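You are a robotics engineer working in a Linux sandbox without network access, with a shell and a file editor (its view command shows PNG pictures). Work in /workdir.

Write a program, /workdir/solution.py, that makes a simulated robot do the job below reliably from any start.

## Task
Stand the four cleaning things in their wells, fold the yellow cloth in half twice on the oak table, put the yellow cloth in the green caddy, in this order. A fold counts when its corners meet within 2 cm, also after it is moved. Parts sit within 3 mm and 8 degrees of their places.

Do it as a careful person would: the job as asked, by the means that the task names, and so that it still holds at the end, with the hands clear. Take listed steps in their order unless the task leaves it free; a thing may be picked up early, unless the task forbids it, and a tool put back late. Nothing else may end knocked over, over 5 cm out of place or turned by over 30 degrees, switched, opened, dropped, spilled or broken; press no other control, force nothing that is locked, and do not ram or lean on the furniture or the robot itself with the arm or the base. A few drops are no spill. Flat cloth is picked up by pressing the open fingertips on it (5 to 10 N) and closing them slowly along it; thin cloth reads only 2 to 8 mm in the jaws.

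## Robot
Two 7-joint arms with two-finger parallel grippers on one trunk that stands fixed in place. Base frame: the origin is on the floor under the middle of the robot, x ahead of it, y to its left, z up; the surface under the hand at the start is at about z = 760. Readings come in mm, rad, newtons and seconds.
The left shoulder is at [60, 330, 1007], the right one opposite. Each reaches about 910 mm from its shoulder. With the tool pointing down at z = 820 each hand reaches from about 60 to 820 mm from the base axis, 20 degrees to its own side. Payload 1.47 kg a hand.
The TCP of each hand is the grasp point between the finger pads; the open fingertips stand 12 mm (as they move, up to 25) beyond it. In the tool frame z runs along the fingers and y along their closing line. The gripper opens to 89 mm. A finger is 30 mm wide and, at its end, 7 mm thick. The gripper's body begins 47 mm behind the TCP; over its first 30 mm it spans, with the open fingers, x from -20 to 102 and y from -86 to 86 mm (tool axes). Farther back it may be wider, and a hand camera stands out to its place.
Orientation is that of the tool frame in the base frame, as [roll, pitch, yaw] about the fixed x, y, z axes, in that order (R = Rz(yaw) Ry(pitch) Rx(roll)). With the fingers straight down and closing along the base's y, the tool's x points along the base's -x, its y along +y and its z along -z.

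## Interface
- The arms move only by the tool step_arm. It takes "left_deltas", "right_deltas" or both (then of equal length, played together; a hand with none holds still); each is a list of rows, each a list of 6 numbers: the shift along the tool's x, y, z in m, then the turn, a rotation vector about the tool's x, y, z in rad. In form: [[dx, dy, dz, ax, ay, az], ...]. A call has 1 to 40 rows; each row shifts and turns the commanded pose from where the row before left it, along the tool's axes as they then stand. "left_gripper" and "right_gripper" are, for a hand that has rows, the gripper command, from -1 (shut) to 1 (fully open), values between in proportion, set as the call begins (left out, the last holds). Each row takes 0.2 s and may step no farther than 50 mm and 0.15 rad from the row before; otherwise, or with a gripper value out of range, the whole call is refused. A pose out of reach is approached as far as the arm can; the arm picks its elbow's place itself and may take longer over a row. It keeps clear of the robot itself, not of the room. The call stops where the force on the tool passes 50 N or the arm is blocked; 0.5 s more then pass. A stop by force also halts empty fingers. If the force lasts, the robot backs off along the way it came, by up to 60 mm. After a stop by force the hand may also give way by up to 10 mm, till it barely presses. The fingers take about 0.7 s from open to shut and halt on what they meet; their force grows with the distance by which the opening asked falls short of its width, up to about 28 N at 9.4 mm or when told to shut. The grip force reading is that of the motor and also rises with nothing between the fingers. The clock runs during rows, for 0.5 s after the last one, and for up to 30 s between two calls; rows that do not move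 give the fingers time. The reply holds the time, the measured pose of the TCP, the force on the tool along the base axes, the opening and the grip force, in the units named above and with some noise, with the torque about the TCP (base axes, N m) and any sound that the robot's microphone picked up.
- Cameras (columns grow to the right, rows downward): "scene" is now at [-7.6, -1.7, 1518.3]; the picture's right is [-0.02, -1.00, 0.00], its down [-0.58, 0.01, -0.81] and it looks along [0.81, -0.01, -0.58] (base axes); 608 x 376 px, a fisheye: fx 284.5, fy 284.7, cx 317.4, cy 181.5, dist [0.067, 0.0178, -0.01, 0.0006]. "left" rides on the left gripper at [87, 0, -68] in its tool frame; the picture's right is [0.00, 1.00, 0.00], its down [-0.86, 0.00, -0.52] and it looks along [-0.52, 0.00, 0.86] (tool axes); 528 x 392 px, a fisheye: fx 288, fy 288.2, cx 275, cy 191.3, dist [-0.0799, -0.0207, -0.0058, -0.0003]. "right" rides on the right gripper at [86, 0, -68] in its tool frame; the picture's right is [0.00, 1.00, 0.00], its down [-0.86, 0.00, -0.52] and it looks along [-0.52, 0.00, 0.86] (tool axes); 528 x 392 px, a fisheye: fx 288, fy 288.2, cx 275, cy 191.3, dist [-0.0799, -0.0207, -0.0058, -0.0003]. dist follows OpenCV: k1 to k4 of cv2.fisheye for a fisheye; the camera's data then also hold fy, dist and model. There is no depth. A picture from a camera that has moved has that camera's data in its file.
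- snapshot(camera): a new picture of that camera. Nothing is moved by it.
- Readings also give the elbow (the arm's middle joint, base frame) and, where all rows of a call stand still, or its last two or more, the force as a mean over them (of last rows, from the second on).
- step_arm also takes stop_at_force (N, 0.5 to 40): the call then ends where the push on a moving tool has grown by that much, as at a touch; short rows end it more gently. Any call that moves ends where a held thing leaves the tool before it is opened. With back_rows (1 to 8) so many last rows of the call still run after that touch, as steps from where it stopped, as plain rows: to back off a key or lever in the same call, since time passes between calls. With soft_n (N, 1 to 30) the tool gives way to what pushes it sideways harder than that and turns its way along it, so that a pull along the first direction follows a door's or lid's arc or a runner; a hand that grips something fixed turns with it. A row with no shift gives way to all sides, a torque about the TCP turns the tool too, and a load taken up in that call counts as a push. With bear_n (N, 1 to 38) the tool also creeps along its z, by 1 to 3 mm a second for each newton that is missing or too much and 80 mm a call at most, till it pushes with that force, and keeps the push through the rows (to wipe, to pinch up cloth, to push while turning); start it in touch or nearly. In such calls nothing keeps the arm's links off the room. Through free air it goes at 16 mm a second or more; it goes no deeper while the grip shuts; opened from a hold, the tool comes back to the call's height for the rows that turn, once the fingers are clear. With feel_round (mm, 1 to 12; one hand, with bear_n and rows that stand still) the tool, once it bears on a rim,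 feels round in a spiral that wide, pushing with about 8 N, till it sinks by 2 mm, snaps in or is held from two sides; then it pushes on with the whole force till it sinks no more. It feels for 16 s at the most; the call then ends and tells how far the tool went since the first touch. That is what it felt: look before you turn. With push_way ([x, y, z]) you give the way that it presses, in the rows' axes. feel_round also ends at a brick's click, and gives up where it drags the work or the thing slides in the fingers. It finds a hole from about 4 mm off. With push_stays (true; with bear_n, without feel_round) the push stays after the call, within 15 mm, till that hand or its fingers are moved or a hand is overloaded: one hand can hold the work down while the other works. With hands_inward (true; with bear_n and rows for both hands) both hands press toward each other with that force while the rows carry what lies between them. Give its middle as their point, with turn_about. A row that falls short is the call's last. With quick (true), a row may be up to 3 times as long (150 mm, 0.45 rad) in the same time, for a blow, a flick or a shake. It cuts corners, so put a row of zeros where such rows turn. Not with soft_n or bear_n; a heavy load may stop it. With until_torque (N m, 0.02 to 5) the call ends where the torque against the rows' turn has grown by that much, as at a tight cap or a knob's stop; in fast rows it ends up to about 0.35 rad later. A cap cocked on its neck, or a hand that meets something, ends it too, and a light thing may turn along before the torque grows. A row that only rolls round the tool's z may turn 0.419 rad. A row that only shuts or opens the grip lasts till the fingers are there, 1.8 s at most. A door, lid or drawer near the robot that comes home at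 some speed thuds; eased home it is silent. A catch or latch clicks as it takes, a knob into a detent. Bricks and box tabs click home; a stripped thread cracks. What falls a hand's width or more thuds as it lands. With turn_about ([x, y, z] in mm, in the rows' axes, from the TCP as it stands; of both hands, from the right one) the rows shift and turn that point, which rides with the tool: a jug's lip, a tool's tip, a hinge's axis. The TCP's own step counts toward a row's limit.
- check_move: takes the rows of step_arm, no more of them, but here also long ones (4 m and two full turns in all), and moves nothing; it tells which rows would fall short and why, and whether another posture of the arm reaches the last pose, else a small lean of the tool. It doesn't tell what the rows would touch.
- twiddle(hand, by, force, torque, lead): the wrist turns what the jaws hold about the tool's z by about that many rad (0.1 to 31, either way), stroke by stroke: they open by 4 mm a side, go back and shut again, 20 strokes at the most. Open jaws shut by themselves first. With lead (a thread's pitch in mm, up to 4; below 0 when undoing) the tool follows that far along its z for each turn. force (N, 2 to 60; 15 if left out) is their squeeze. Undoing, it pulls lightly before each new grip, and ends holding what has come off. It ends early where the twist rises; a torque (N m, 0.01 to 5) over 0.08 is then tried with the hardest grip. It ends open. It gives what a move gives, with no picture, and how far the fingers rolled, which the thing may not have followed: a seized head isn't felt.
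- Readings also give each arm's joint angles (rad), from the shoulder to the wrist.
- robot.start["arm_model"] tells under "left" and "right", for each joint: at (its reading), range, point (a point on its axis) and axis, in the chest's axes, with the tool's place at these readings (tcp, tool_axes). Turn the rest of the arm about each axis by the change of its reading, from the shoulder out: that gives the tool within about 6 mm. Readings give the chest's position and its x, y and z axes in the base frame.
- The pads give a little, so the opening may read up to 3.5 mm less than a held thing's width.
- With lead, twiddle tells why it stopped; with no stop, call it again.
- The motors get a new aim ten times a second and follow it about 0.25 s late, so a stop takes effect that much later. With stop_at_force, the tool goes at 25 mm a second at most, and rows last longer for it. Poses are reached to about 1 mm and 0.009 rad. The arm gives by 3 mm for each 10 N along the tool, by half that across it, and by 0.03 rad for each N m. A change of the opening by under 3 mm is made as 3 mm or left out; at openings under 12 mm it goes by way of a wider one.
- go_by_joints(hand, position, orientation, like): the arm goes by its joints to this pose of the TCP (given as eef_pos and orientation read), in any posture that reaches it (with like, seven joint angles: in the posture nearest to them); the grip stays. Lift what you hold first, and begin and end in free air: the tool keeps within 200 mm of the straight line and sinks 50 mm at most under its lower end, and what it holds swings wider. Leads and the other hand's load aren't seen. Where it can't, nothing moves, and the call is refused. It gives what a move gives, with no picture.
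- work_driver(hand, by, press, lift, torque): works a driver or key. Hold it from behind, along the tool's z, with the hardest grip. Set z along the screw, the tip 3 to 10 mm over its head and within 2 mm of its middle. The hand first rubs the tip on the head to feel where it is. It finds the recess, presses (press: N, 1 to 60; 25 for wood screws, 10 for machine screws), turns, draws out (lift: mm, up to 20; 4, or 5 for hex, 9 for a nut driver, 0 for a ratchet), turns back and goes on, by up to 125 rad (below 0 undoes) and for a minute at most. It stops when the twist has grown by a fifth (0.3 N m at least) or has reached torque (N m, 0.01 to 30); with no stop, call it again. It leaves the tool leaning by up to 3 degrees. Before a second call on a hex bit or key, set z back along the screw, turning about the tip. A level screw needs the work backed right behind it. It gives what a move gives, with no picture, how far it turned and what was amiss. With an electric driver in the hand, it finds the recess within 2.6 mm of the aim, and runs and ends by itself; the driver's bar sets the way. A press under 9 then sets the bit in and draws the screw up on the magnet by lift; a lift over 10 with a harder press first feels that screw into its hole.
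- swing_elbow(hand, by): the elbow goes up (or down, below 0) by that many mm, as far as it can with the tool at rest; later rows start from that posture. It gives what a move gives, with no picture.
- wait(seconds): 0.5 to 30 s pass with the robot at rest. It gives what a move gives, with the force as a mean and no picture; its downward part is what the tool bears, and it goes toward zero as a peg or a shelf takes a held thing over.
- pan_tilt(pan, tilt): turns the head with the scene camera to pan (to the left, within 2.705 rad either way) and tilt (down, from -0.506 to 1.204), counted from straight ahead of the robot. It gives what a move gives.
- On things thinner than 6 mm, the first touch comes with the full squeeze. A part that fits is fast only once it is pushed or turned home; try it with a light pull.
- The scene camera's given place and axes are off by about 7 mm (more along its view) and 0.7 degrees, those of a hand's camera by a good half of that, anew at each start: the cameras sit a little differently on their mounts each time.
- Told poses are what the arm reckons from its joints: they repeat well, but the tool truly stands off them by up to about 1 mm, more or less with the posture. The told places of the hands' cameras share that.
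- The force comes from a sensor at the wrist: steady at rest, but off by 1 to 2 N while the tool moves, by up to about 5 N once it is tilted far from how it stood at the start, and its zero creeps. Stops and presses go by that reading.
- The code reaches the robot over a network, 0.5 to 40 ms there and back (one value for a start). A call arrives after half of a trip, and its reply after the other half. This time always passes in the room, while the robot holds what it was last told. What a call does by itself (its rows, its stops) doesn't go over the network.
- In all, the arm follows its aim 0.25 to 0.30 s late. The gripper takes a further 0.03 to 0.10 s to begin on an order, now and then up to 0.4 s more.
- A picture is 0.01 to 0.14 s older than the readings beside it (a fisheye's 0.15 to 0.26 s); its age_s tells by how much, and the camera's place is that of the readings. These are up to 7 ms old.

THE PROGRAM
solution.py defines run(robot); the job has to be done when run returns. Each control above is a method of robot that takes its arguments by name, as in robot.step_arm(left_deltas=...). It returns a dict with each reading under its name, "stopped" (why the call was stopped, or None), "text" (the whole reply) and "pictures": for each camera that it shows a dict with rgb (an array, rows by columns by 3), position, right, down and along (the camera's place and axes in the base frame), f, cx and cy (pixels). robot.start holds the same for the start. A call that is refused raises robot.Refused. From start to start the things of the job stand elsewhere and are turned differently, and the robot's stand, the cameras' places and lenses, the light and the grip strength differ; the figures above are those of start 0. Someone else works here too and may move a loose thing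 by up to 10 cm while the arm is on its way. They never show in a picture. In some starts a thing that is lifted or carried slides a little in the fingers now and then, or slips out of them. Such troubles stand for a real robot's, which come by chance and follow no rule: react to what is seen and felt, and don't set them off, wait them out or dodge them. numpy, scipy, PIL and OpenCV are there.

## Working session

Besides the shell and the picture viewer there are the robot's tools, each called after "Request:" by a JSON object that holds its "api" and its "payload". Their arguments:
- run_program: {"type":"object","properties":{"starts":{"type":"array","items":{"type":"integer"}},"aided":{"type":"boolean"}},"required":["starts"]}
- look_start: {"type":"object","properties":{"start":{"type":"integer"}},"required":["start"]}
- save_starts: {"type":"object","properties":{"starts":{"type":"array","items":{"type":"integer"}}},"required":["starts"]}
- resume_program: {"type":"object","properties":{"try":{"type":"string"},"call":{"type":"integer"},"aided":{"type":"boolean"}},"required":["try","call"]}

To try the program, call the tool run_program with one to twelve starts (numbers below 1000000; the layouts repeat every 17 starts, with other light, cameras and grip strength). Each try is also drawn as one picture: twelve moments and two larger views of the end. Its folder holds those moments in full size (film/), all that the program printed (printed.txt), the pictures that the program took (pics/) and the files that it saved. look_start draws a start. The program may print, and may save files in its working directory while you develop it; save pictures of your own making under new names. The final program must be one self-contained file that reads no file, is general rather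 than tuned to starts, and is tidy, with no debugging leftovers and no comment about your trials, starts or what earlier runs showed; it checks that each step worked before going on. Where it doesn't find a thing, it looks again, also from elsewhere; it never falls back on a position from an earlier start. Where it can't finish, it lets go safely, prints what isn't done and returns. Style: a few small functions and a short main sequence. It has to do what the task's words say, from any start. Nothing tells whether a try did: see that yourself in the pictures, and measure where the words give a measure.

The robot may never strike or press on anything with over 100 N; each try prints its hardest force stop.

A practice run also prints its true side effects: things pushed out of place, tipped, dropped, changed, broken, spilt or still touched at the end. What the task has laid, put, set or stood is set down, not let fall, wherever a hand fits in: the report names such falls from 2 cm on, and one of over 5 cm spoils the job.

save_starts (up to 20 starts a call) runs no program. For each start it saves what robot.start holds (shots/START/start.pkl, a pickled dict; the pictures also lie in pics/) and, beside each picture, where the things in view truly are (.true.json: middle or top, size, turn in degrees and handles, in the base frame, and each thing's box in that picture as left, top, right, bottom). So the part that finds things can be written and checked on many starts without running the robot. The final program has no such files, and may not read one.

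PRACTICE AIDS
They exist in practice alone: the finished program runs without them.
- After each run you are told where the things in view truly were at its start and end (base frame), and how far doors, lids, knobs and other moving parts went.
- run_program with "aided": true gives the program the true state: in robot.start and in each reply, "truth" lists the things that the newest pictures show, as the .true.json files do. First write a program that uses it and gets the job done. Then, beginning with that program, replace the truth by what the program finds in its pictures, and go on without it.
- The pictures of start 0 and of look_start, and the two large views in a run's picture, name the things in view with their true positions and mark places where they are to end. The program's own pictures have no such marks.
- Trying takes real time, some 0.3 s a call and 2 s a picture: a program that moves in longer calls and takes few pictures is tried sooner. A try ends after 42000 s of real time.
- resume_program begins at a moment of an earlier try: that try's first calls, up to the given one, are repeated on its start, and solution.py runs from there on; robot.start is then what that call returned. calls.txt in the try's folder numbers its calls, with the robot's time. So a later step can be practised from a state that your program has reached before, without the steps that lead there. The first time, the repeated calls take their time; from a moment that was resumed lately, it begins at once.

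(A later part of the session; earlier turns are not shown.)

```bash
cd /workdir && cat src/p5.py src/p6.py
```

```text
# ---------------------------------------------------------------- handling the cloth

LEG = 116.5  # the cloth that is left on either side of a pinch at its middle
INSET = 52  # from the corners of the folded cloth to a grip on its faces


def tips_at(hand, xy, height, yaw, lean=(0, 0), limit=620):
    """The pose with the shut fingertips at this height over the table."""
    return reaching(hand, at_height(xy, TABLE + height), yaw, lean, (0, 0, TIP), limit)


def tips_of(q):
    return q[:3] + TIP * tool_axes(q)[:, 2]


def setback(opening):
    """How far open fingertips stand behind shut ones."""
    return np.interp(opening, [35, 44, 67, 89], [0, .9, 4.9, 12])


def cloth_lane(bench):
    """The y of the middle of the bare lane, as near to both arms as can be, in which the cloth is worked."""
    rim = bench.caddy.point(*np.meshgrid([-126, 126], [-96, 96]))[..., 1].min()
    left = min(-60, rim - 22, *(bench.caddy.well(item)[1] - 100 for item in ITEMS))
    for y in np.arange(left - SIDE / 2, -450, -4):
        if np.sum(abs(bench.bare - y) < SIDE / 2 + 16) >= SIDE / 2 + 15:
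            return y
    raise Failed('there is no room to spread the cloth')


def overlook(bench):
    """Looks down on the cloth with the right hand and returns its outline."""
    for aside in ((0, 0), (0, 0), (0, 0), (0, -200), (150, 0), (-100, 100)):
        centre = np.add(bench.cloth, aside)
        bench.arms.move({RIGHT: viewpoint(RIGHT, centre - [62, 0], 1160, -pi)}, opening=0)
        bench.view = bench.arms.look(RIGHT)
        outline = outline_in(bench.view, centre)
        if outline is not None:
            bench.cloth = middle_of(outline)
            if norm((bench.cloth - centre) * [1, .3]) < 35:
                return outline
    raise Failed('the cloth is not to be seen')


def press_level(arms, hands, force):
    """Presses the open fingers down and tips each hand till both of its fingers bear alike."""
    def twist(hand):
        return tool_axes(arms.pose(hand))[:, 0] @ arms.read(hand, 'torque')
    free = {hand: twist(hand) for hand in hands}
    arms.stay(hands, 5, bear_n=force)
    for _ in range(3):
        uneven = {hand: twist(hand) - free[hand] for hand in hands}
        if all(abs(uneven[hand]) < .07 and arms.read(hand, 'contact_force')[2] > force / 2 for hand in hands):
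            break
        arms.step({hand: [[0, 0, 0, .07 * uneven[hand], 0, 0], [0] * 6, [0] * 6] for hand in hands}, bear_n=force)


def slide(arms, start, yaw, way, opening=76):
    """Presses the right hand's open fingers on the cloth and slides it along a way of places and turns."""
    down = tips_at(RIGHT, start, 7 - setback(opening), yaw, limit=640)
    arms.move({RIGHT: tips_at(RIGHT, start, 70, yaw)}, {RIGHT: down}, opening=opening)
    press_level(arms, [RIGHT], 6)
    q = arms.pose(RIGHT)
    arms.attempt(*({RIGHT: q + [*(xy - start), 0, turn, 0, 0]} for xy, turn in way), stride=20, bear_n=6)
    arms.lift([RIGHT], 70)


def pinch_place(hand, xy, yaw, opening, limit=640):
    """The pose with both open fingertips on the table, leaning about the closing line if the arm needs it."""
    outward = heading(yaw) * np.sign(heading(yaw) @ (xy - SHOULDER[hand][:2]))
    for lean in np.arange(0, .6, .02):
        q = tips_at(hand, xy + min(8, 80 * lean) * outward, 15 * np.sin(lean) - setback(opening), yaw, lean * outward, 999)
        if stretch_of(hand, raised(q, 12)) < limit:
            break
    return q


def pinch(arms, places, opening, thickness=1.5):
    """Pinches up a ridge of cloth at each hand's place and tells whether all hands hold one this thick."""
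    hands = list(places)
    arms.move({hand: reaching(hand, q[:3] + [0, 0, 60], q[3], q[4:], limit=642) for hand, q in places.items()}, opening=opening)
    arms.move({hand: raised(q, 7) for hand, q in places.items()})
    press_level(arms, hands, 8)
    arms.stay(hands, 2, bear_n=8, opening=0)
    arms.attempt({hand: raised(arms.pose(hand), 12) for hand in hands})
    return all(thickness < arms.read(hand, 'grip_width') < 7 for hand in hands)


def unpinch(arms, hands, opening, onward=0):
    """Opens the fingers while they press on the cloth, which draws its ridge flat."""
    count = int(np.ceil(opening / 18))
    arms.stay(hands, 4, bear_n=7)
    for k in range(count):
        rows = {hand: [[*tool_axes(arms.pose(hand))[0] * onward / count / 3000, 0, 0, 0]] * 3 for hand in hands}
        arms.step(rows, opening=opening * (k + 1) / count, bear_n=7)
    arms.lift(hands, 50, stride=25)


def draw_taut(arms, holding_at, span):
    """Parts the hands, which hold the cloth between them, till it pulls. Returns a span just short of that."""
    def tension():
        return (arms.read(RIGHT, 'contact_force') - arms.read(LEFT, 'contact_force'))[1] / 2
    slack = tension()
    for span in np.arange(span + 7, SIDE + 20, 7):
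        arms.move(holding_at(span))
        if tension() > slack + .6:
            return span - 5.5
    raise Failed('the cloth has slipped from a hand')


def fetch_heap(bench):
    """Slides the heap till the left hand can reach its corner. Returns its outline."""
    for _ in range(4):
        outline = overlook(bench)
        corners = heap_corners(outline)
        shift = np.minimum([bench.edge + 180, bench.lane + 110] - corners[LEFT], [0, 200])
        if norm(corners[LEFT] - [30, 0] - SHOULDER[LEFT][:2]) < 725 or norm(shift) < 45:
            break
        corner, along = side_from(outline, corners[LEFT], 1)
        start = corner + 70 * along + 52 * turned(along, pi / 2)
        slide(bench.arms, start, wrap(angle(along), -1.5 * pi), [(start + shift, 0)], 60)
    return outline


def bare_corners(bench, outline):
    """Draws the heap's corners out from under pleats that lie next to them. Returns its outline."""
    for hand in BOTH * 2:
        corner = heap_corners(outline)[hand]
        if is_pleated(bench.view, outline, corner, WAY[hand]):
            along = bend_of(outline, corner, -WAY[hand], 44)[1]
            out = np.maximum(corner - 40 * along, [bench.edge + 12, -np.inf])
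            slide(bench.arms, corner + 2 * along, angle(along) - pi, [(out, 0)], 0)
            outline = overlook(bench)
    return outline


def take_corner(arms, hand, outline):
    """Pinches the side of the cloth next to a corner and tells whether that worked."""
    way, straight = WAY[hand], ACROSS if hand == LEFT else -pi / 2

    def place(inward, opening):
        yaw = straight + wrap(angle(along) - pi)
        return pinch_place(hand, corner + inward * along + 5 * turned(along, way * pi / 2), yaw, opening)
    corner, along = side_from(outline, heap_corners(outline)[hand], way)
    for inward, opening in ((29, 42), (44, 50), (58, 50), (36, 56)):
        q = place(inward, opening)
        arms.move({hand: reaching(hand, q[:3] + [0, 0, 110], q[3], q[4:], limit=642)}, opening=opening)
        outline = outline_in(arms.look(hand), corner)
        if outline is None or norm(outline - corner, axis=1).min() > 30:
            return False
        near = outline[norm(outline - corner, axis=1) < 36]
        corner, along = side_from(outline, outermost(near, angle(along) - way * .75 * pi), way)
        if pinch(arms, {hand: place(inward, opening)}, opening):
            return True
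        unpinch(arms, [hand], opening + 6)
    return False


def take_corners(bench):
    """Takes the heap by the two corners of its open hem."""
    arms = bench.arms
    for _ in range(3):
        outline = bare_corners(bench, fetch_heap(bench))
        arms.park(RIGHT)
        if take_corner(arms, LEFT, outline):
            q = arms.pose(LEFT)
            arms.move({LEFT: tips_at(LEFT, tips_of(q)[:2], 25, q[3], -.5 * heading(q[3]))})
            if take_corner(arms, RIGHT, outline):
                return
            arms.move({LEFT: q})
            unpinch(arms, [LEFT], 48)
        arms.park(LEFT)
    raise Failed('its corners cannot be pinched')


def spread(bench):
    """Takes the heap up by two corners and draws it flat onto the table over the front edge."""
    arms = bench.arms

    def holding_at(x, span, height):
        lean = .15 * (height > 20)
        return {LEFT: tips_at(LEFT, (bench.edge + x, bench.lane + span / 2), height, ACROSS, (0, -lean)),
                RIGHT: tips_at(RIGHT, (bench.edge + x, bench.lane - span / 2), height, -pi / 2, (0, lean))}
    bench.lane = cloth_lane(bench)
    take_corners(bench)
    arms.lift(BOTH, 90, stride=30)
    arms.move(holding_at(60, 245, 285), stride=30)
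    span = draw_taut(arms, lambda span: holding_at(60, span, 285), 245)
    arms.move(*(holding_at(x, span, height) for x, height in ((-50, 285), (-50, 90), (60, 35), (230, 22))), stride=35)
    arms.move(holding_at(238, span, 7), stride=12)
    unpinch(arms, BOTH, 36, 11)
    bench.cloth = (bench.edge + 135, bench.lane)
    arms.park(LEFT)


def pinch_middles(bench, opening, thickness, slack):
    """Pinches both sides of the flat cloth and tells whether each pinch is at the middle of its side."""
    def leg(hand):
        tips = tips_of(arms.pose(hand))[:2]
        near = outline_in(arms.look(hand), tips - LEG * onward, 70)
        return 0 if near is None else (tips - outermost(near, WAY[hand] * .75 * pi)) @ onward
    arms, outline, places = bench.arms, overlook(bench), {}
    corners, onward = near_corners(bench.view, outline)
    if abs(norm(corners[LEFT] - corners[RIGHT]) - SIDE) > 30:
        raise Failed('the cloth does not lie flat')
    for hand in BOTH:
        outward, rest = turned(onward, WAY[hand] * pi / 2), SIDE / 2 + .7 - (outline - corners[hand]) @ onward
        middle = outermost((outline + np.outer(rest, onward))[abs(rest) < 1], angle(outward))
        places[hand] = pinch_place(hand, middle - 9 * outward, ACROSS + angle(onward), opening, 646)
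    return pinch(arms, places, opening, thickness) and all(abs(leg(hand) - LEG) < slack for hand in BOTH)


def flatten(bench):
    """Undoes the pinches at the middles, only ever pulling at the near half, which a push would pleat."""
    arms = bench.arms
    reach = [x for x in range(41) if stretch_of(LEFT, arms.pose(LEFT) + [x, 0, 0, 0, 0, 0]) < 644]
    unpinch(arms, BOTH, 80, max(reach, default=0))
    arms.park(LEFT)
    outline = overlook(bench)
    corners, onward = near_corners(bench.view, outline)
    starts = {hand: corners[hand] + turned((30, -14 * WAY[hand]), angle(onward)) for hand in BOTH}
    for height in (60, 8):
        arms.move({hand: tips_at(hand, starts[hand], height, ACROSS, limit=640) for hand in BOTH}, opening=0)
    arms.stay(BOTH, 6, bear_n=6)
    arms.attempt({hand: arms.pose(hand) + [bench.edge - 16 - corners[hand][0], 0, 0, 0, 0, 0] for hand in BOTH}, stride=8, bear_n=6)
    arms.lift(BOTH, 60)
    arms.park(LEFT)


def fold_once(bench):
    """Lifts the flat cloth by the middles of its sides, so that it hangs double, and lays it down.

    A thick, double ridge is tried for first: it leaves a stiff crease that carries the next fold.
    """
    arms = bench.arms

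    def holding_at(x, span, height):
        return {hand: tips_at(hand, (bench.edge + x, bench.lane + side * span / 2), height, ACROSS)
                for hand, side in zip(BOTH, (1, -1))}
    for opening, thickness, slack in ((69, 3.05, 5.5), (71, 3.05, 5.5), (67, 3.05, 5.5), (73, 3.05, 7.5), (69, 1.5, 7.5)):
        if pinch_middles(bench, opening, thickness, slack):
            break
        flatten(bench)
    else:
        raise Failed('its middle cannot be pinched')
    arms.move(holding_at(170, 252, 160), stride=25)
    span = draw_taut(arms, lambda span: holding_at(170, span, 160), 252)
    arms.move(holding_at(195, span, 128), stride=15)
    arms.move(*(holding_at(x, span, height) for x, height in ((145, 105), (90, 55), (45, 8))), stride=20)
    arms.stay(BOTH, opening=25)
    arms.lift(BOTH, 70, stride=25)
    bench.cloth = (bench.edge + 100, bench.lane)
    arms.park(LEFT)


def check_fold(outline, size):
    """Makes sure that the cloth is of the size that its folds should have left, and returns its box."""
    box = outline is not None and box_of(outline)
    if not box or abs(box.size - size).max() > 30:
        raise Failed('the corners do not meet')
    return box


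def turn_to_edge(bench, overhang, size):
    """Gives the folded cloth a quarter turn and slides its near end over the table's edge."""
    box = check_fold(overlook(bench), size)
    length, turn = box.size[1] - 8, pi / 2 - box.yaw
    clear = np.array([bench.edge + length / 2 - 3, min(box.middle[1], bench.lane + SIDE / 2 - .56 * length - 5)])
    bench.cloth = np.array([bench.edge + length / 2 - overhang, bench.lane + 65])
    slide(bench.arms, box.middle, box.yaw - pi,
          [((box.middle + 2 * clear) / 3, .2 * turn), (clear, .45 * turn), (clear, turn), (bench.cloth, turn)])


def square_up(bench, overhang):
    """Slides the folded cloth till it overhangs the table squarely. Returns its near left corner."""
    for attempt in range(6):
        outline = overlook(bench)
        box, corner = box_of(outline), left_corner(outline, -1)
        excess = bench.edge - overhang - outline[abs(outline[:, 1] - corner[1] + 28) < 20, 0].min()
        if abs(excess) < 4 + attempt / 2 and abs(box.yaw) < .06 + .02 * attempt:
            return corner
        slide(bench.arms, box.middle, box.yaw - pi / 2, [(box.middle + [excess + np.clip(excess, -4, 4), 0], -1.1 * box.yaw)])
    raise Failed('it cannot be brought to the edge')


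def swing_of(bench):
    """How far the left hand has to point to the right to reach the cloth at the table's edge."""
    return np.clip((bench.lane + 225) / 400, -.35, 0)


def pitched(bench, x, y, height, pitch):
    """The left hand by its fingertips, pitched down from level, with its closing line in the x-z plane."""
    level = tool_axes(pose((0, 0, 0), ACROSS + swing_of(bench), pi / 2 * heading(swing_of(bench))))
    axes = Rotation.from_rotvec([0, pitch, 0]).as_matrix() @ level
    return {LEFT: pose_of([x, y, TABLE + height] - TIP * axes[:, 2], axes, ACROSS)}


def scoop(bench, overhang, thickness):
    """Grips the overhanging end of the folded cloth by its faces, with all of its layers.

    The overhang has to let a finger under without drooping. Returns the grip's x and y and its depth.
    """
    arms, x = bench.arms, bench.edge + 4.5 + 15 * swing_of(bench)
    for more, less in ((0, 0), (4, 0), (-3, .3), (2, .3)):
        corner = square_up(bench, overhang + more)
        y = corner[1] - INSET
        way_in = [{LEFT: reaching(LEFT, (x - 25, y + 60, 960), ACROSS)}, pitched(bench, x - 50, y, 120, .45),
                  pitched(bench, x - 50, y, -2.5, .35), pitched(bench, x, y, -2.5, .35)]
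        arms.park(RIGHT)
        arms.move(way_in[0], opening=50)
        arms.move(*way_in[1:], stride=30)
        arms.move(pitched(bench, x, y, 21.5, .35), stride=12)
        arms.stay([LEFT], opening=0)
        if arms.read(LEFT, 'grip_width') > thickness - less:
            return x, y, x - corner[0] + 2
        arms.stay([LEFT], opening=50)
        arms.move(*way_in[::-1], stride=20)
        arms.park(LEFT)
        slide(arms, bench.cloth, -pi / 2, [(bench.cloth + [30, 0], 0)])
    raise Failed('its layers cannot be gripped')


def smooth_flap(bench):
    """Turns back a flap that lies on the folded cloth: one finger pins the cloth, the other one opens into the flap."""
    arms, way = bench.arms, heading(-1.08)
    for inward in ((92, 62), (100, 52)):
        outline = overlook(bench)
        if not has_flap(bench.view, outline):
            return
        start = outermost(outline, .25 * pi) - inward
        arms.move(*({RIGHT: tips_at(RIGHT, start, height, angle(way) - pi / 2)} for height in (60, 10)))
        arms.stay([RIGHT], 6, bear_n=3)
        for opening in range(11, 89, 11):
            shift = at_height(5.5 * way, setback(opening - 11) - setback(opening)) @ tool_axes(arms.pose(RIGHT))
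            arms.step({RIGHT: [[*shift / 1000, 0, 0, 0], [0] * 6]}, opening=opening, bear_n=3)
        arms.lift([RIGHT], 60, stride=25)


def fold_again(bench):
    """Carries the near end of the folded strip over onto its far end."""
    arms = bench.arms
    turn_to_edge(bench, 26, (SIDE / 2, SIDE))
    x, y, depth = scoop(bench, 25, 2.55)

    def stretch(back):
        return stretch_of(LEFT, pitched(bench, x + SIDE - back - 28 - 2 * depth, y, 20, 1.5)[LEFT])
    back = next((back for back in range(0, 70, 5) if stretch(back) < 625), 70)
    way = [(-back / 2, 35, .55), (-back - 15, 55, .7)] if back else []
    way += [(-back - 20 * (back > 0), 85, 1), (10 - back, 120, 1.3), (60 - back, 125, 1.5)]
    arms.move(*(pitched(bench, x + on, y, height, pitch) for on, height, pitch in way), stride=20)
    outline = outline_in(arms.look(LEFT), (x + 120, y))
    if outline is None or arms.read(LEFT, 'grip_width') < 1.2:
        raise Failed('it has slipped from the jaws')
    far = left_corner(outline, 1)
    x, y = far - [depth + 4, INSET + 6.5]
    arms.move(*(pitched(bench, x - short, y, height, 1.5) for short, height in ((55, 100), (15, 55), (0, 20))), stride=15)
    arms.stay([LEFT], opening=36)
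    arms.move(pitched(bench, x + 8, y, 65, 1.4), stride=12)
    bench.cloth = far - SIDE / 4
    arms.park(LEFT)
    smooth_flap(bench)


def lay_in_tray(bench):
    """Lowers the hanging cloth into the tray and lays it down, turned over, so that it cannot curl under."""
    def laying(on, height, lean):
        way = heading(yaw - pi / 2)
        return {LEFT: tips_at(LEFT, tray + on * way + (SIDE / 4 - INSET) * heading(yaw), TRAY - TABLE + height, yaw, -lean * way, 640)}
    arms = bench.arms
    for _ in range(3):
        arms.move({LEFT: tips_at(LEFT, bench.caddy.middle - [120, 160], 285, ACROSS)}, stride=30)
        if not bench.follow_caddy(arms.look(LEFT), 0):
            break
    tray = bench.caddy.point(29)
    yaw = wrap(bench.caddy.yaw, azimuth(LEFT, tray) - pi - .4, pi)
    arms.move(laying(-66, 280, 0), stride=30)
    arms.move(laying(-66, 170, 0), laying(-66, 118, .2), laying(-35, 90, .4), laying(-5, 62, .5),
              laying(23, 36, .45), laying(43, 11, .35), stride=18)
    arms.stay([LEFT], opening=22)
    arms.move(laying(57, 26, .35), laying(69, 55, .35), laying(69, 170, .2), stride=15)


def put_in_caddy(bench):
    """Takes the folded cloth by its open side, next to its corners, and lays it into the caddy."""
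    turn_to_edge(bench, 23, SIDE / 2)
    x, y, _ = scoop(bench, 23, 4.15)
    bench.arms.move(*(pitched(bench, x + on, y, height, pitch)
                      for on, height, pitch in ((5, 60, .7), (35, 130, 1.2), (55, 200, 1.4))), stride=25)
    lay_in_tray(bench)
    outline = outline_in(bench.look_at_caddy(), bench.caddy.point(29), 130, TRAY + 6)
    if norm(check_fold(outline, SIDE / 2).middle - bench.caddy.point(29)) > 35:
        raise Failed('it does not lie in the tray')


# ---------------------------------------------------------------- the job

STEPS = (('finding the things', Bench.look_over),
         ('standing the cleaning things in their wells', stand_items),
         ('spreading the cloth', spread),
         ('the first fold', fold_once),
         ('the second fold', fold_again),
         ('putting the cloth in the caddy', put_in_caddy))


def let_go(bench):
    """Sets down on the table whatever the hands still hold, and lifts them."""
    arms = bench.arms
    poses = {hand: arms.pose(hand) for hand in BOTH
             if arms.read(hand, 'grip_width') > 1.2 and arms.read(hand, 'gripper_force') > 12}
    if poses:
        inward = max(max(0, bench.edge + 40 - q[0]) * (q[2] > CRUISE) for q in poses.values())
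        over = {hand: q + [inward, 0, 0, 0, 0, 0] for hand, q in poses.items()}
        arms.attempt(over)
        arms.attempt({hand: raised(q, TABLE + 8 - tips_of(q)[2]) for hand, q in over.items()}, stride=15, stop_at_force=4)
        arms.stay(poses, opening=55)
    for hand in BOTH:
        arms.attempt({hand: raised(arms.pose(hand), max(0, 980 - arms.pose(hand)[2]))})


def run(robot):
    bench = Bench(Arms(robot))
    for k, (_, step) in enumerate(STEPS):
        try:
            step(bench)
        except (Failed, robot.Refused) as trouble:
            print(f'Not done: {", ".join(name for name, _ in STEPS[k:])} ({trouble}).')
            let_go(bench)
            return
    print('Done.')
```

```bash
cd /workdir && cat src/p1.py
```

```text
"""Stand the cleaning things in their wells, fold the cloth twice and lay it in the caddy.

Lengths are in mm and angles in rad, in the robot's base frame. A hand pose is the vector
(x, y, z, yaw, lean x, lean y); at yaw 0 the hand's camera is on the side toward the robot.
"""
import contextlib
import copy
import itertools
from collections import namedtuple

import cv2
import numpy as np
from numpy import pi
from numpy.linalg import norm
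from scipy.optimize import least_squares
from scipy.spatial.transform import Rotation

LEFT, RIGHT = BOTH = ('left', 'right')
SHOULDER = {LEFT: np.array([60., 330, 1007]), RIGHT: np.array([60., -330, 1007])}
CAMERA = np.array([87., 0, -68])     # in the tool's axes
TIP = 24.5                           # the shut fingertips, beyond the TCP
TABLE, TRAY, RIM = 760., 764., 786.  # heights of the table, the caddy's floor and its rim
WELL_ROW = -94.4                     # along the caddy, from its middle

# grip: height of the grip; well: place across the caddy; profile: (height, radius);
# marks: (height, colours seen there), the first one on the top.
Item = namedtuple('Item', 'name grip well profile marks')
ITEMS = (
    Item('lens brush', 53, -77.2, ((0, 8.8), (1, 9), (40, 8.8), (60, 7), (72, 9.8), (80, 10.5), (87, 8.3), (90, 4.5)),
         ((88, 'dark'), (76, 'dark'), (40, 'red'), (25, 'red'), (10, 'red'))),
    Item('swab tube', 62, -36.4, ((0, 11.8), (1, 12), (74, 12), (75, 12.5), (86, 12.5), (88, 11.5)),
         ((88, 'orange'), (82, 'orange'), (68, 'white'), (40, 'white orange'), (7, 'white'))),
    Item('alcohol bottle', 56, 11.6, ((0, 13.7), (3, 15), (60, 15), (70, 9.5), (89, 9.5), (90, 9.2)),
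         ((90, 'white'), (83, 'white'), (55, 'teal brown'), (30, 'teal brown'), (6, 'brown'))),
    Item('screen spray', 78, 66.4, ((0, 17.3), (2, 18), (84, 18), (92, 9.5), (114, 9.5), (116, 8.5)),
         ((116, 'blue'), (106, 'blue'), (76, 'white'), (40, 'white blue'), (7, 'white'))),
)


class Failed(Exception):
    """A step did not work."""


# ---------------------------------------------------------------- geometry

def unit(v):
    return np.asarray(v, float) / norm(v)


def angle(v):
    return np.arctan2(v[1], v[0])


def heading(a):
    return np.stack([np.cos(a), np.sin(a)], -1)


def turned(v, a):
    return np.asarray(v, float) @ np.array([heading(a), heading(a + pi / 2)])


def wrap(a, low=-pi, period=2 * pi):
    return (a - low) % period + low


def at_height(xy, z):
    xy = np.asarray(xy, float)
    return np.concatenate([xy, (0 * xy[..., 0] + z)[..., None]], -1)


def grid(centre, half, step=1.):
    """The points of a square, indexed by x and y."""
    s = np.arange(-half, half + step / 2, step)
    return np.stack(np.meshgrid(centre[0] + s, centre[1] + s, indexing='ij'), -1)


def peak(score):
    return np.unravel_index(score.argmax(), score.shape)


# ---------------------------------------------------------------- seeing

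def colour_masks(rgb):
    """Sorts pixels by their channels' ratios and by their brightness against the table's."""
    r, g, b = cv2.split(cv2.GaussianBlur(rgb, (0, 0), .8) + 2)
    wood = (g < .58 * r) & (b < .36 * g)
    light = np.maximum(r, b) / (np.median(r[wood]) if wood.any() else 90)
    g, b = g / r, b / g
    return dict(
        wood=wood, red=(g < np.where(b > .6, .45, .3)) & (b > .3), orange=(g > .35) & (g < .7) & (b > .2) & (light > .65),
        brown=(g < np.where(b < .6, 1.1, .62)) & (light < .64),
        white=(g > .57) & (g < 1.15) & (b > .62) & (b < 1.25) & (light > .5),
        dark=(g > .55) & (g < 1.2) & (b > .6) & (light < .62) & (light > .06),
        blue=(g > .9) & (b > 1.25), teal=(g > 1.05) & (b > .8) & (b < 1.3),
        green=(g > 1.2) & (b < .9), yellow=(g > .64) & (g < 1.1) & (b < np.where(light > .62, .55, .42)))


class View:
    """A picture of a hand's camera with that camera's place."""

    def __init__(self, picture, opening):
        self.rgb = picture['rgb'].astype(np.float32)
        self.place = np.array(picture['position'], float)
        u, _, v = np.linalg.svd(np.column_stack([picture[k] for k in ('right', 'down', 'along')]))
        self.axes = u @ v
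        self.focal = np.array([picture['f'], picture['fy']])
        self.centre = np.array([picture['cx'], picture['cy']])
        self.angles = np.linspace(0, 1.05, 500)
        self.radii = self.angles * np.polyval([*picture['dist'][::-1], 1], self.angles ** 2)
        rows, columns = np.indices(self.rgb.shape[:2])
        below, aside = rows - self.centre[1] - 28, abs(columns - self.centre[0])
        fingers = (aside < 16 + 1.3 * opening + .6 * below) & ((aside > 1.1 * opening - 8) | (below > 70))
        self.clear = np.uint8(~((below > 0) & fingers | (below > 105)))
        self.masks = colour_masks(self.rgb)
        smooth = cv2.GaussianBlur(self.rgb, (0, 0), .6) + 4
        self.tone = np.dstack([smooth / smooth.sum(2, keepdims=True), .2 * np.log(smooth.sum(2))])

    def hide(self, points):
        """Leaves out what lies behind these points."""
        cv2.fillConvexPoly(self.clear, cv2.convexHull(np.int32(self.pixels(points).clip(-2000, 2000))), 0)

    def corrected(self, mount):
        """The view with the camera shifted and turned on its mount."""
        view = copy.copy(self)
        view.place = self.place + self.axes @ mount[:3]
        view.axes = self.axes @ Rotation.from_rotvec(mount[3:] / 300).as_matrix()
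        return view

    def pixels(self, points):
        v = (points - self.place) @ self.axes
        r = np.hypot(v[..., 0], v[..., 1]) + 1e-9
        bent = np.interp(np.arctan2(r, v[..., 2]), self.angles, self.radii, right=9)
        return v[..., :2] * (bent / r)[..., None] * self.focal + self.centre

    def on_table(self, pixels):
        w = (pixels - self.centre) / self.focal
        r = norm(w, axis=-1, keepdims=True) + 1e-9
        a = np.interp(r, self.radii, self.angles)
        ray = np.concatenate([w * np.sin(a) / r, np.cos(a)], -1) @ self.axes.T
        return self.place[:2] + ray[..., :2] * (TABLE - self.place[2]) / ray[..., 2:]

    def sample(self, image, points):
        """The values of an image of this view at a two-dimensional array of points."""
        return cv2.remap(np.float32(image), np.float32(self.pixels(points)), None, cv2.INTER_LINEAR)

    def colour(self, names):
        """The mask of the unhidden pixels that have one of the named colours."""
        return np.any([self.masks[name] for name in names.split()], 0) * self.clear

    def map(self, names, xy, z):
        """Where, of a grid of places at one height, the named colours are seen."""
        return self.sample(self.colour(names), at_height(xy, z))


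def grain_matches(a, b, centre, half=200):
    """Pairs of pixels at which two views show the same grain of the table."""
    xy = grid(centre, half)
    bare = a.map('wood', xy, TABLE) * b.map('wood', xy, TABLE)
    grain = [v.sample(v.rgb[..., :2].sum(2), at_height(xy, TABLE)) for v in (a, b)]
    grain = [cv2.GaussianBlur(g, (0, 0), 1) / (cv2.GaussianBlur(g, (0, 0), 8) + 5) for g in grain]
    pairs = []
    for i, j in itertools.product(range(40, 2 * half - 40, 24), repeat=2):
        patch = np.s_[i - 24:i + 25, j - 24:j + 25]
        if bare[patch].mean() > .93:
            score = cv2.matchTemplate(grain[1][i - 40:i + 41, j - 40:j + 41], grain[0][patch], cv2.TM_CCOEFF_NORMED)
            if score.max() > .7:
                pairs.append([a.pixels(at_height(xy[i, j], TABLE)),
                              b.pixels(at_height(xy[i, j] + peak(score) - 16, TABLE))])
    return np.reshape(pairs, (-1, 2, 2))


def fit_mount(views, centre):
    """The error of a camera's mount that makes its views agree on the table's grain."""
    matches = [(a, b, grain_matches(a, b, centre)) for a, b in itertools.combinations(views, 2)]

    def misfit(mount):
        apart = [a.corrected(mount).on_table(m[:, 0]) - b.corrected(mount).on_table(m[:, 1]) for a, b, m in matches]
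        return np.concatenate([np.concatenate(apart).ravel(), mount / 4])
    return least_squares(misfit, np.zeros(6), loss='soft_l1', f_scale=.7).x


def edge_strength(view, points, normals, weights, shifts):
    """For each shift of an outline, how strongly the picture changes across it."""
    points = points + at_height(shifts.reshape(-1, 1, 2), 0)
    inner, outer = (view.sample(view.rgb, points + at_height(side * normals, 0)) for side in (-.7, .7))
    change = np.sqrt(norm((inner - outer) * [.6, .8, 1.4], axis=2) + 4)
    return (change @ weights).reshape(shifts.shape[:-1])


def silhouette(view, item, foot):
    """Points and outward normals of the outline that an upright item shows to a view."""
    height, radius = np.transpose(item.profile)
    z = np.unique(np.r_[np.arange(0, height[-1], 2.), height])
    r, z = np.interp(z, height, radius), z + foot[2]
    scale = (view.place[2] - foot[2]) / (view.place[2] - z)
    middles, radii = (foot - view.place)[:2] * scale[:, None], r * scale
    around = heading(np.linspace(0, 2 * pi, 72, endpoint=False))
    rings = middles[:, None] + radii[:, None, None] * around
    ring, k = np.nonzero((norm(rings[:, :, None] - middles, axis=3) > radii - .02).all(2))
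    return at_height(foot[:2] + r[ring, None] * around[k], z[ring]), around[k]


def radius_of(item, height):
    return np.interp(height, *np.transpose(item.profile))


def width_of(item):
    return 2 * item.profile[1][1]


def likeness(view, item, xy, base):
    """For a grid of places, how well a view shows the item's colours there, set off from both sides."""
    toward = view.place[:2] - xy
    toward /= norm(toward, axis=2, keepdims=True) + 1e-9
    aside, marks = turned(toward, pi / 2), []
    for k, (z, names) in enumerate(item.marks):
        r = radius_of(item, z)
        front = xy + (k > 0) * r * toward
        on, *beside = (view.sample(view.tone, at_height(front + side * max(r + 7, 15) * aside, base + z))
                       for side in (0, 1, -1))
        contrast = norm(beside - on, axis=3).min(0)
        mark = view.map(names, front, base + z) * (contrast / .14).clip(0, 1)
        marks.append(.6 * mark + .4 * cv2.dilate(mark, None))
    ground = np.maximum(*(view.map('wood orange', xy + side * aside, base) for side in (26, -26)))
    return cv2.GaussianBlur(marks[0] ** .5 * np.mean(marks[1:], 0) ** 1.5 * (1 + np.maximum(ground, base > TABLE)) / 2, (0, 0), 1)


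def fit_item(views, item, foot, up_to=120, half=8):
    """The foot of an upright item, refined on its outline up to a height."""
    for shifts in (grid((0, 0), half, .8), grid((0, 0), 1.2, .1)):
        outlines = [silhouette(view, item, foot) for view in views]
        strength = sum(edge_strength(view, points, normals, points[:, 2] < foot[2] + up_to, shifts)
                       for view, (points, normals) in zip(views, outlines))
        foot = foot + at_height(shifts[peak(strength)], 0)
    return foot


def find_item(views, item, centre, half, caddy):
    """The foot of an item that stands on the table or in the tray within a square, or None."""
    xy = grid(centre, half, 2)
    base = np.where(caddy.covers(xy), TRAY, TABLE)
    scores = [likeness(view, item, xy, base) * ~caddy.on_foam(xy) for view in views]
    best = peak(np.sum(np.power(scores, 3), 0))
    seen = [view for view, score in zip(views, scores) if score[best] > .42]
    return fit_item(seen, item, at_height(xy[best], base[best])) if seen else None


def colour_bands(view, item, tcp, heights):
    """How the colour changes along the held item, for each of the heights at which it may be gripped."""
    z = item.profile[-1][0] - np.arange(4, 62)
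    front = at_height(tcp[:2] + np.outer(radius_of(item, z), unit((view.place - tcp)[:2])), tcp[2] + z)
    return np.diff(view.sample(cv2.blur(view.tone, (15, 3)), front - np.outer(heights, [0, 0, 1])[:, None]), axis=1)


def grip_height(view, item, tcp, bands):
    """The height at which the item is held now; it may have slid in the jaws since it showed these bands."""
    heights = item.grip + np.arange(-8, 42, .5)
    return heights[(bands * colour_bands(view, item, tcp, heights)).sum((1, 2)).argmax()]


def lying_parts(item, way):
    """Weights, on a grid around a lying item's grip, for its shape against its surroundings, its cap and its body."""
    length = item.profile[-1][0]
    z, aside = np.moveaxis(turned(grid((0, 0), 90, 2), -way) + [item.grip, 0], -1, 0)
    out = np.maximum(abs(aside) - radius_of(item, z), abs(z - length / 2) - length / 2)
    inside, around, cap, body = (np.float32(part / part.sum()) for part in (
        out < 0, (out > 1) & (out < 8), (out < -2) & (z > length - 14), (out < -2) & (z < 55)))
    return inside - around, cap, body


def find_fallen(views, item, centre, half, caddy):
    """Where within a square an item lies on its side, by its grip, and which way its top points; or None."""
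    def share(masks, points):
        seen = sum(view.sample(view.clear, points) for view in views)
        return sum(view.sample(mask * view.clear, points) for view, mask in zip(views, masks)) / np.maximum(seen, 1)
    things = [1 - (view.colour('green yellow') | view.masks['wood'] & ~view.masks['orange']) for view in views]
    dark, cap, body = ([view.colour(names) for view in views] for names in ('dark', item.marks[0][1], item.marks[3][1]))
    xy, ways, scores = grid(centre, half + 90, 2), np.arange(0, 2 * pi, .08), 0
    for base in (TRAY, RIM - 4):
        points = at_height(xy, base + width_of(item) / 2)
        images = share(things, points) - share(dark, points) * caddy.on_foam(xy), share(cap, points), share(body, points)
        fits = np.array([[cv2.matchTemplate(*pair, cv2.TM_CCORR) for pair in zip(images, lying_parts(item, way))] for way in ways])
        scores = np.maximum(scores, fits[:, 0] * (fits[:, 1] / .8).clip(0, 1) * (fits[:, 2] / .5).clip(0, 1))
    k, i, j = peak(scores)
    return (grid(centre, half, 2)[i, j], ways[k]) if scores[k, i, j] > .56 else None


class Caddy(namedtuple('Caddy', 'middle yaw')):
    """The caddy's place; its yaw points from the wells to the tray."""

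    def point(self, along, across=0.):
        return self.middle + turned(np.stack(np.broadcast_arrays(along, across), -1), self.yaw)

    def well(self, item):
        return self.point(WELL_ROW, item.well)

    def covers(self, xy):
        return (abs(turned(xy - self.middle, -self.yaw)) < [126, 96]).all(-1)

    def on_foam(self, xy):
        return self.covers(xy) & ((xy - self.middle) @ heading(self.yaw) < -66)

    def walls(self):
        s = np.linspace(-1, 1, 40)
        return np.concatenate([self.point(u, 94 * s) for u in (-124, -66, 124)] + [self.point(124 * s, v) for v in (-94, 94)])

    def outline(self):
        """Points and outward normals of the wells' mouths and of the foam around them."""
        around, s = heading(np.linspace(0, 2 * pi, 48, endpoint=False)), np.linspace(-.85, .85, 24)
        points = [self.well(item) + (width_of(item) / 2 + .5) * around for item in ITEMS]
        normals = [around] * len(ITEMS)
        for side in (-1, 1):
            points += [self.point(WELL_ROW + 28.4 * side, 92 * s), self.point(WELL_ROW + 28 * s, 92.4 * side)]
            normals += [heading(self.yaw + a + 0 * s) for a in (0, pi / 2)]
        return at_height(np.concatenate(points), RIM), np.concatenate(normals)


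def fit_caddy(views, caddy, half):
    """The caddy's place, refined on the edges that the views show."""
    for half, step in ((half, 1), (1.6, .2)):
        shifts, points = grid((0, 0), half, step), caddy.outline()[0]
        seen = [view.sample(cv2.erode(view.clear, np.ones((9, 9))), points[None])[0] for view in views]
        turns = [Caddy(caddy.point(WELL_ROW) - WELL_ROW * heading(yaw), yaw)
                 for yaw in caddy.yaw + np.arange(-4, 5) * step / 90]
        strength = np.array([sum(edge_strength(view, *c.outline(), weights, shifts)
                                 for view, weights in zip(views, seen)) for c in turns])
        k, i, j = peak(strength)
        caddy = Caddy(turns[k].middle + shifts[i, j], turns[k].yaw)
    return caddy


def find_caddy(views, centre, half, yaws=np.arange(0, 2 * pi, .05)):
    """The caddy with its middle within a square, or None. A part of it may be hidden."""
    xy, local = grid(centre, half + 172, 4), grid((0, 0), 172, 4)
    green, dark, yellow = (np.mean([v.map(c, xy, RIM) for v in views], 0) for c in ('green', 'dark', 'yellow'))
    foreign = np.mean([v.sample(v.clear, at_height(xy, RIM)) for v in views], 0) - green - dark - yellow
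    scores = []
    for yaw in yaws:
        inside, foam = Caddy(0, yaw).covers(local), Caddy(0, yaw).on_foam(local)
        parts = ((green, 2. * (inside & ~foam) - 1), (dark, .5 * foam), (foreign, -1. * inside))
        scores.append(sum(cv2.matchTemplate(seen, np.float32(part), cv2.TM_CCORR) for seen, part in parts))
    k, i, j = peak(np.array(scores))
    if scores[k][i, j] < 400:
        return None
    return fit_caddy(views, Caddy(grid(centre, half, 4)[i, j], yaws[k]), 11)
```

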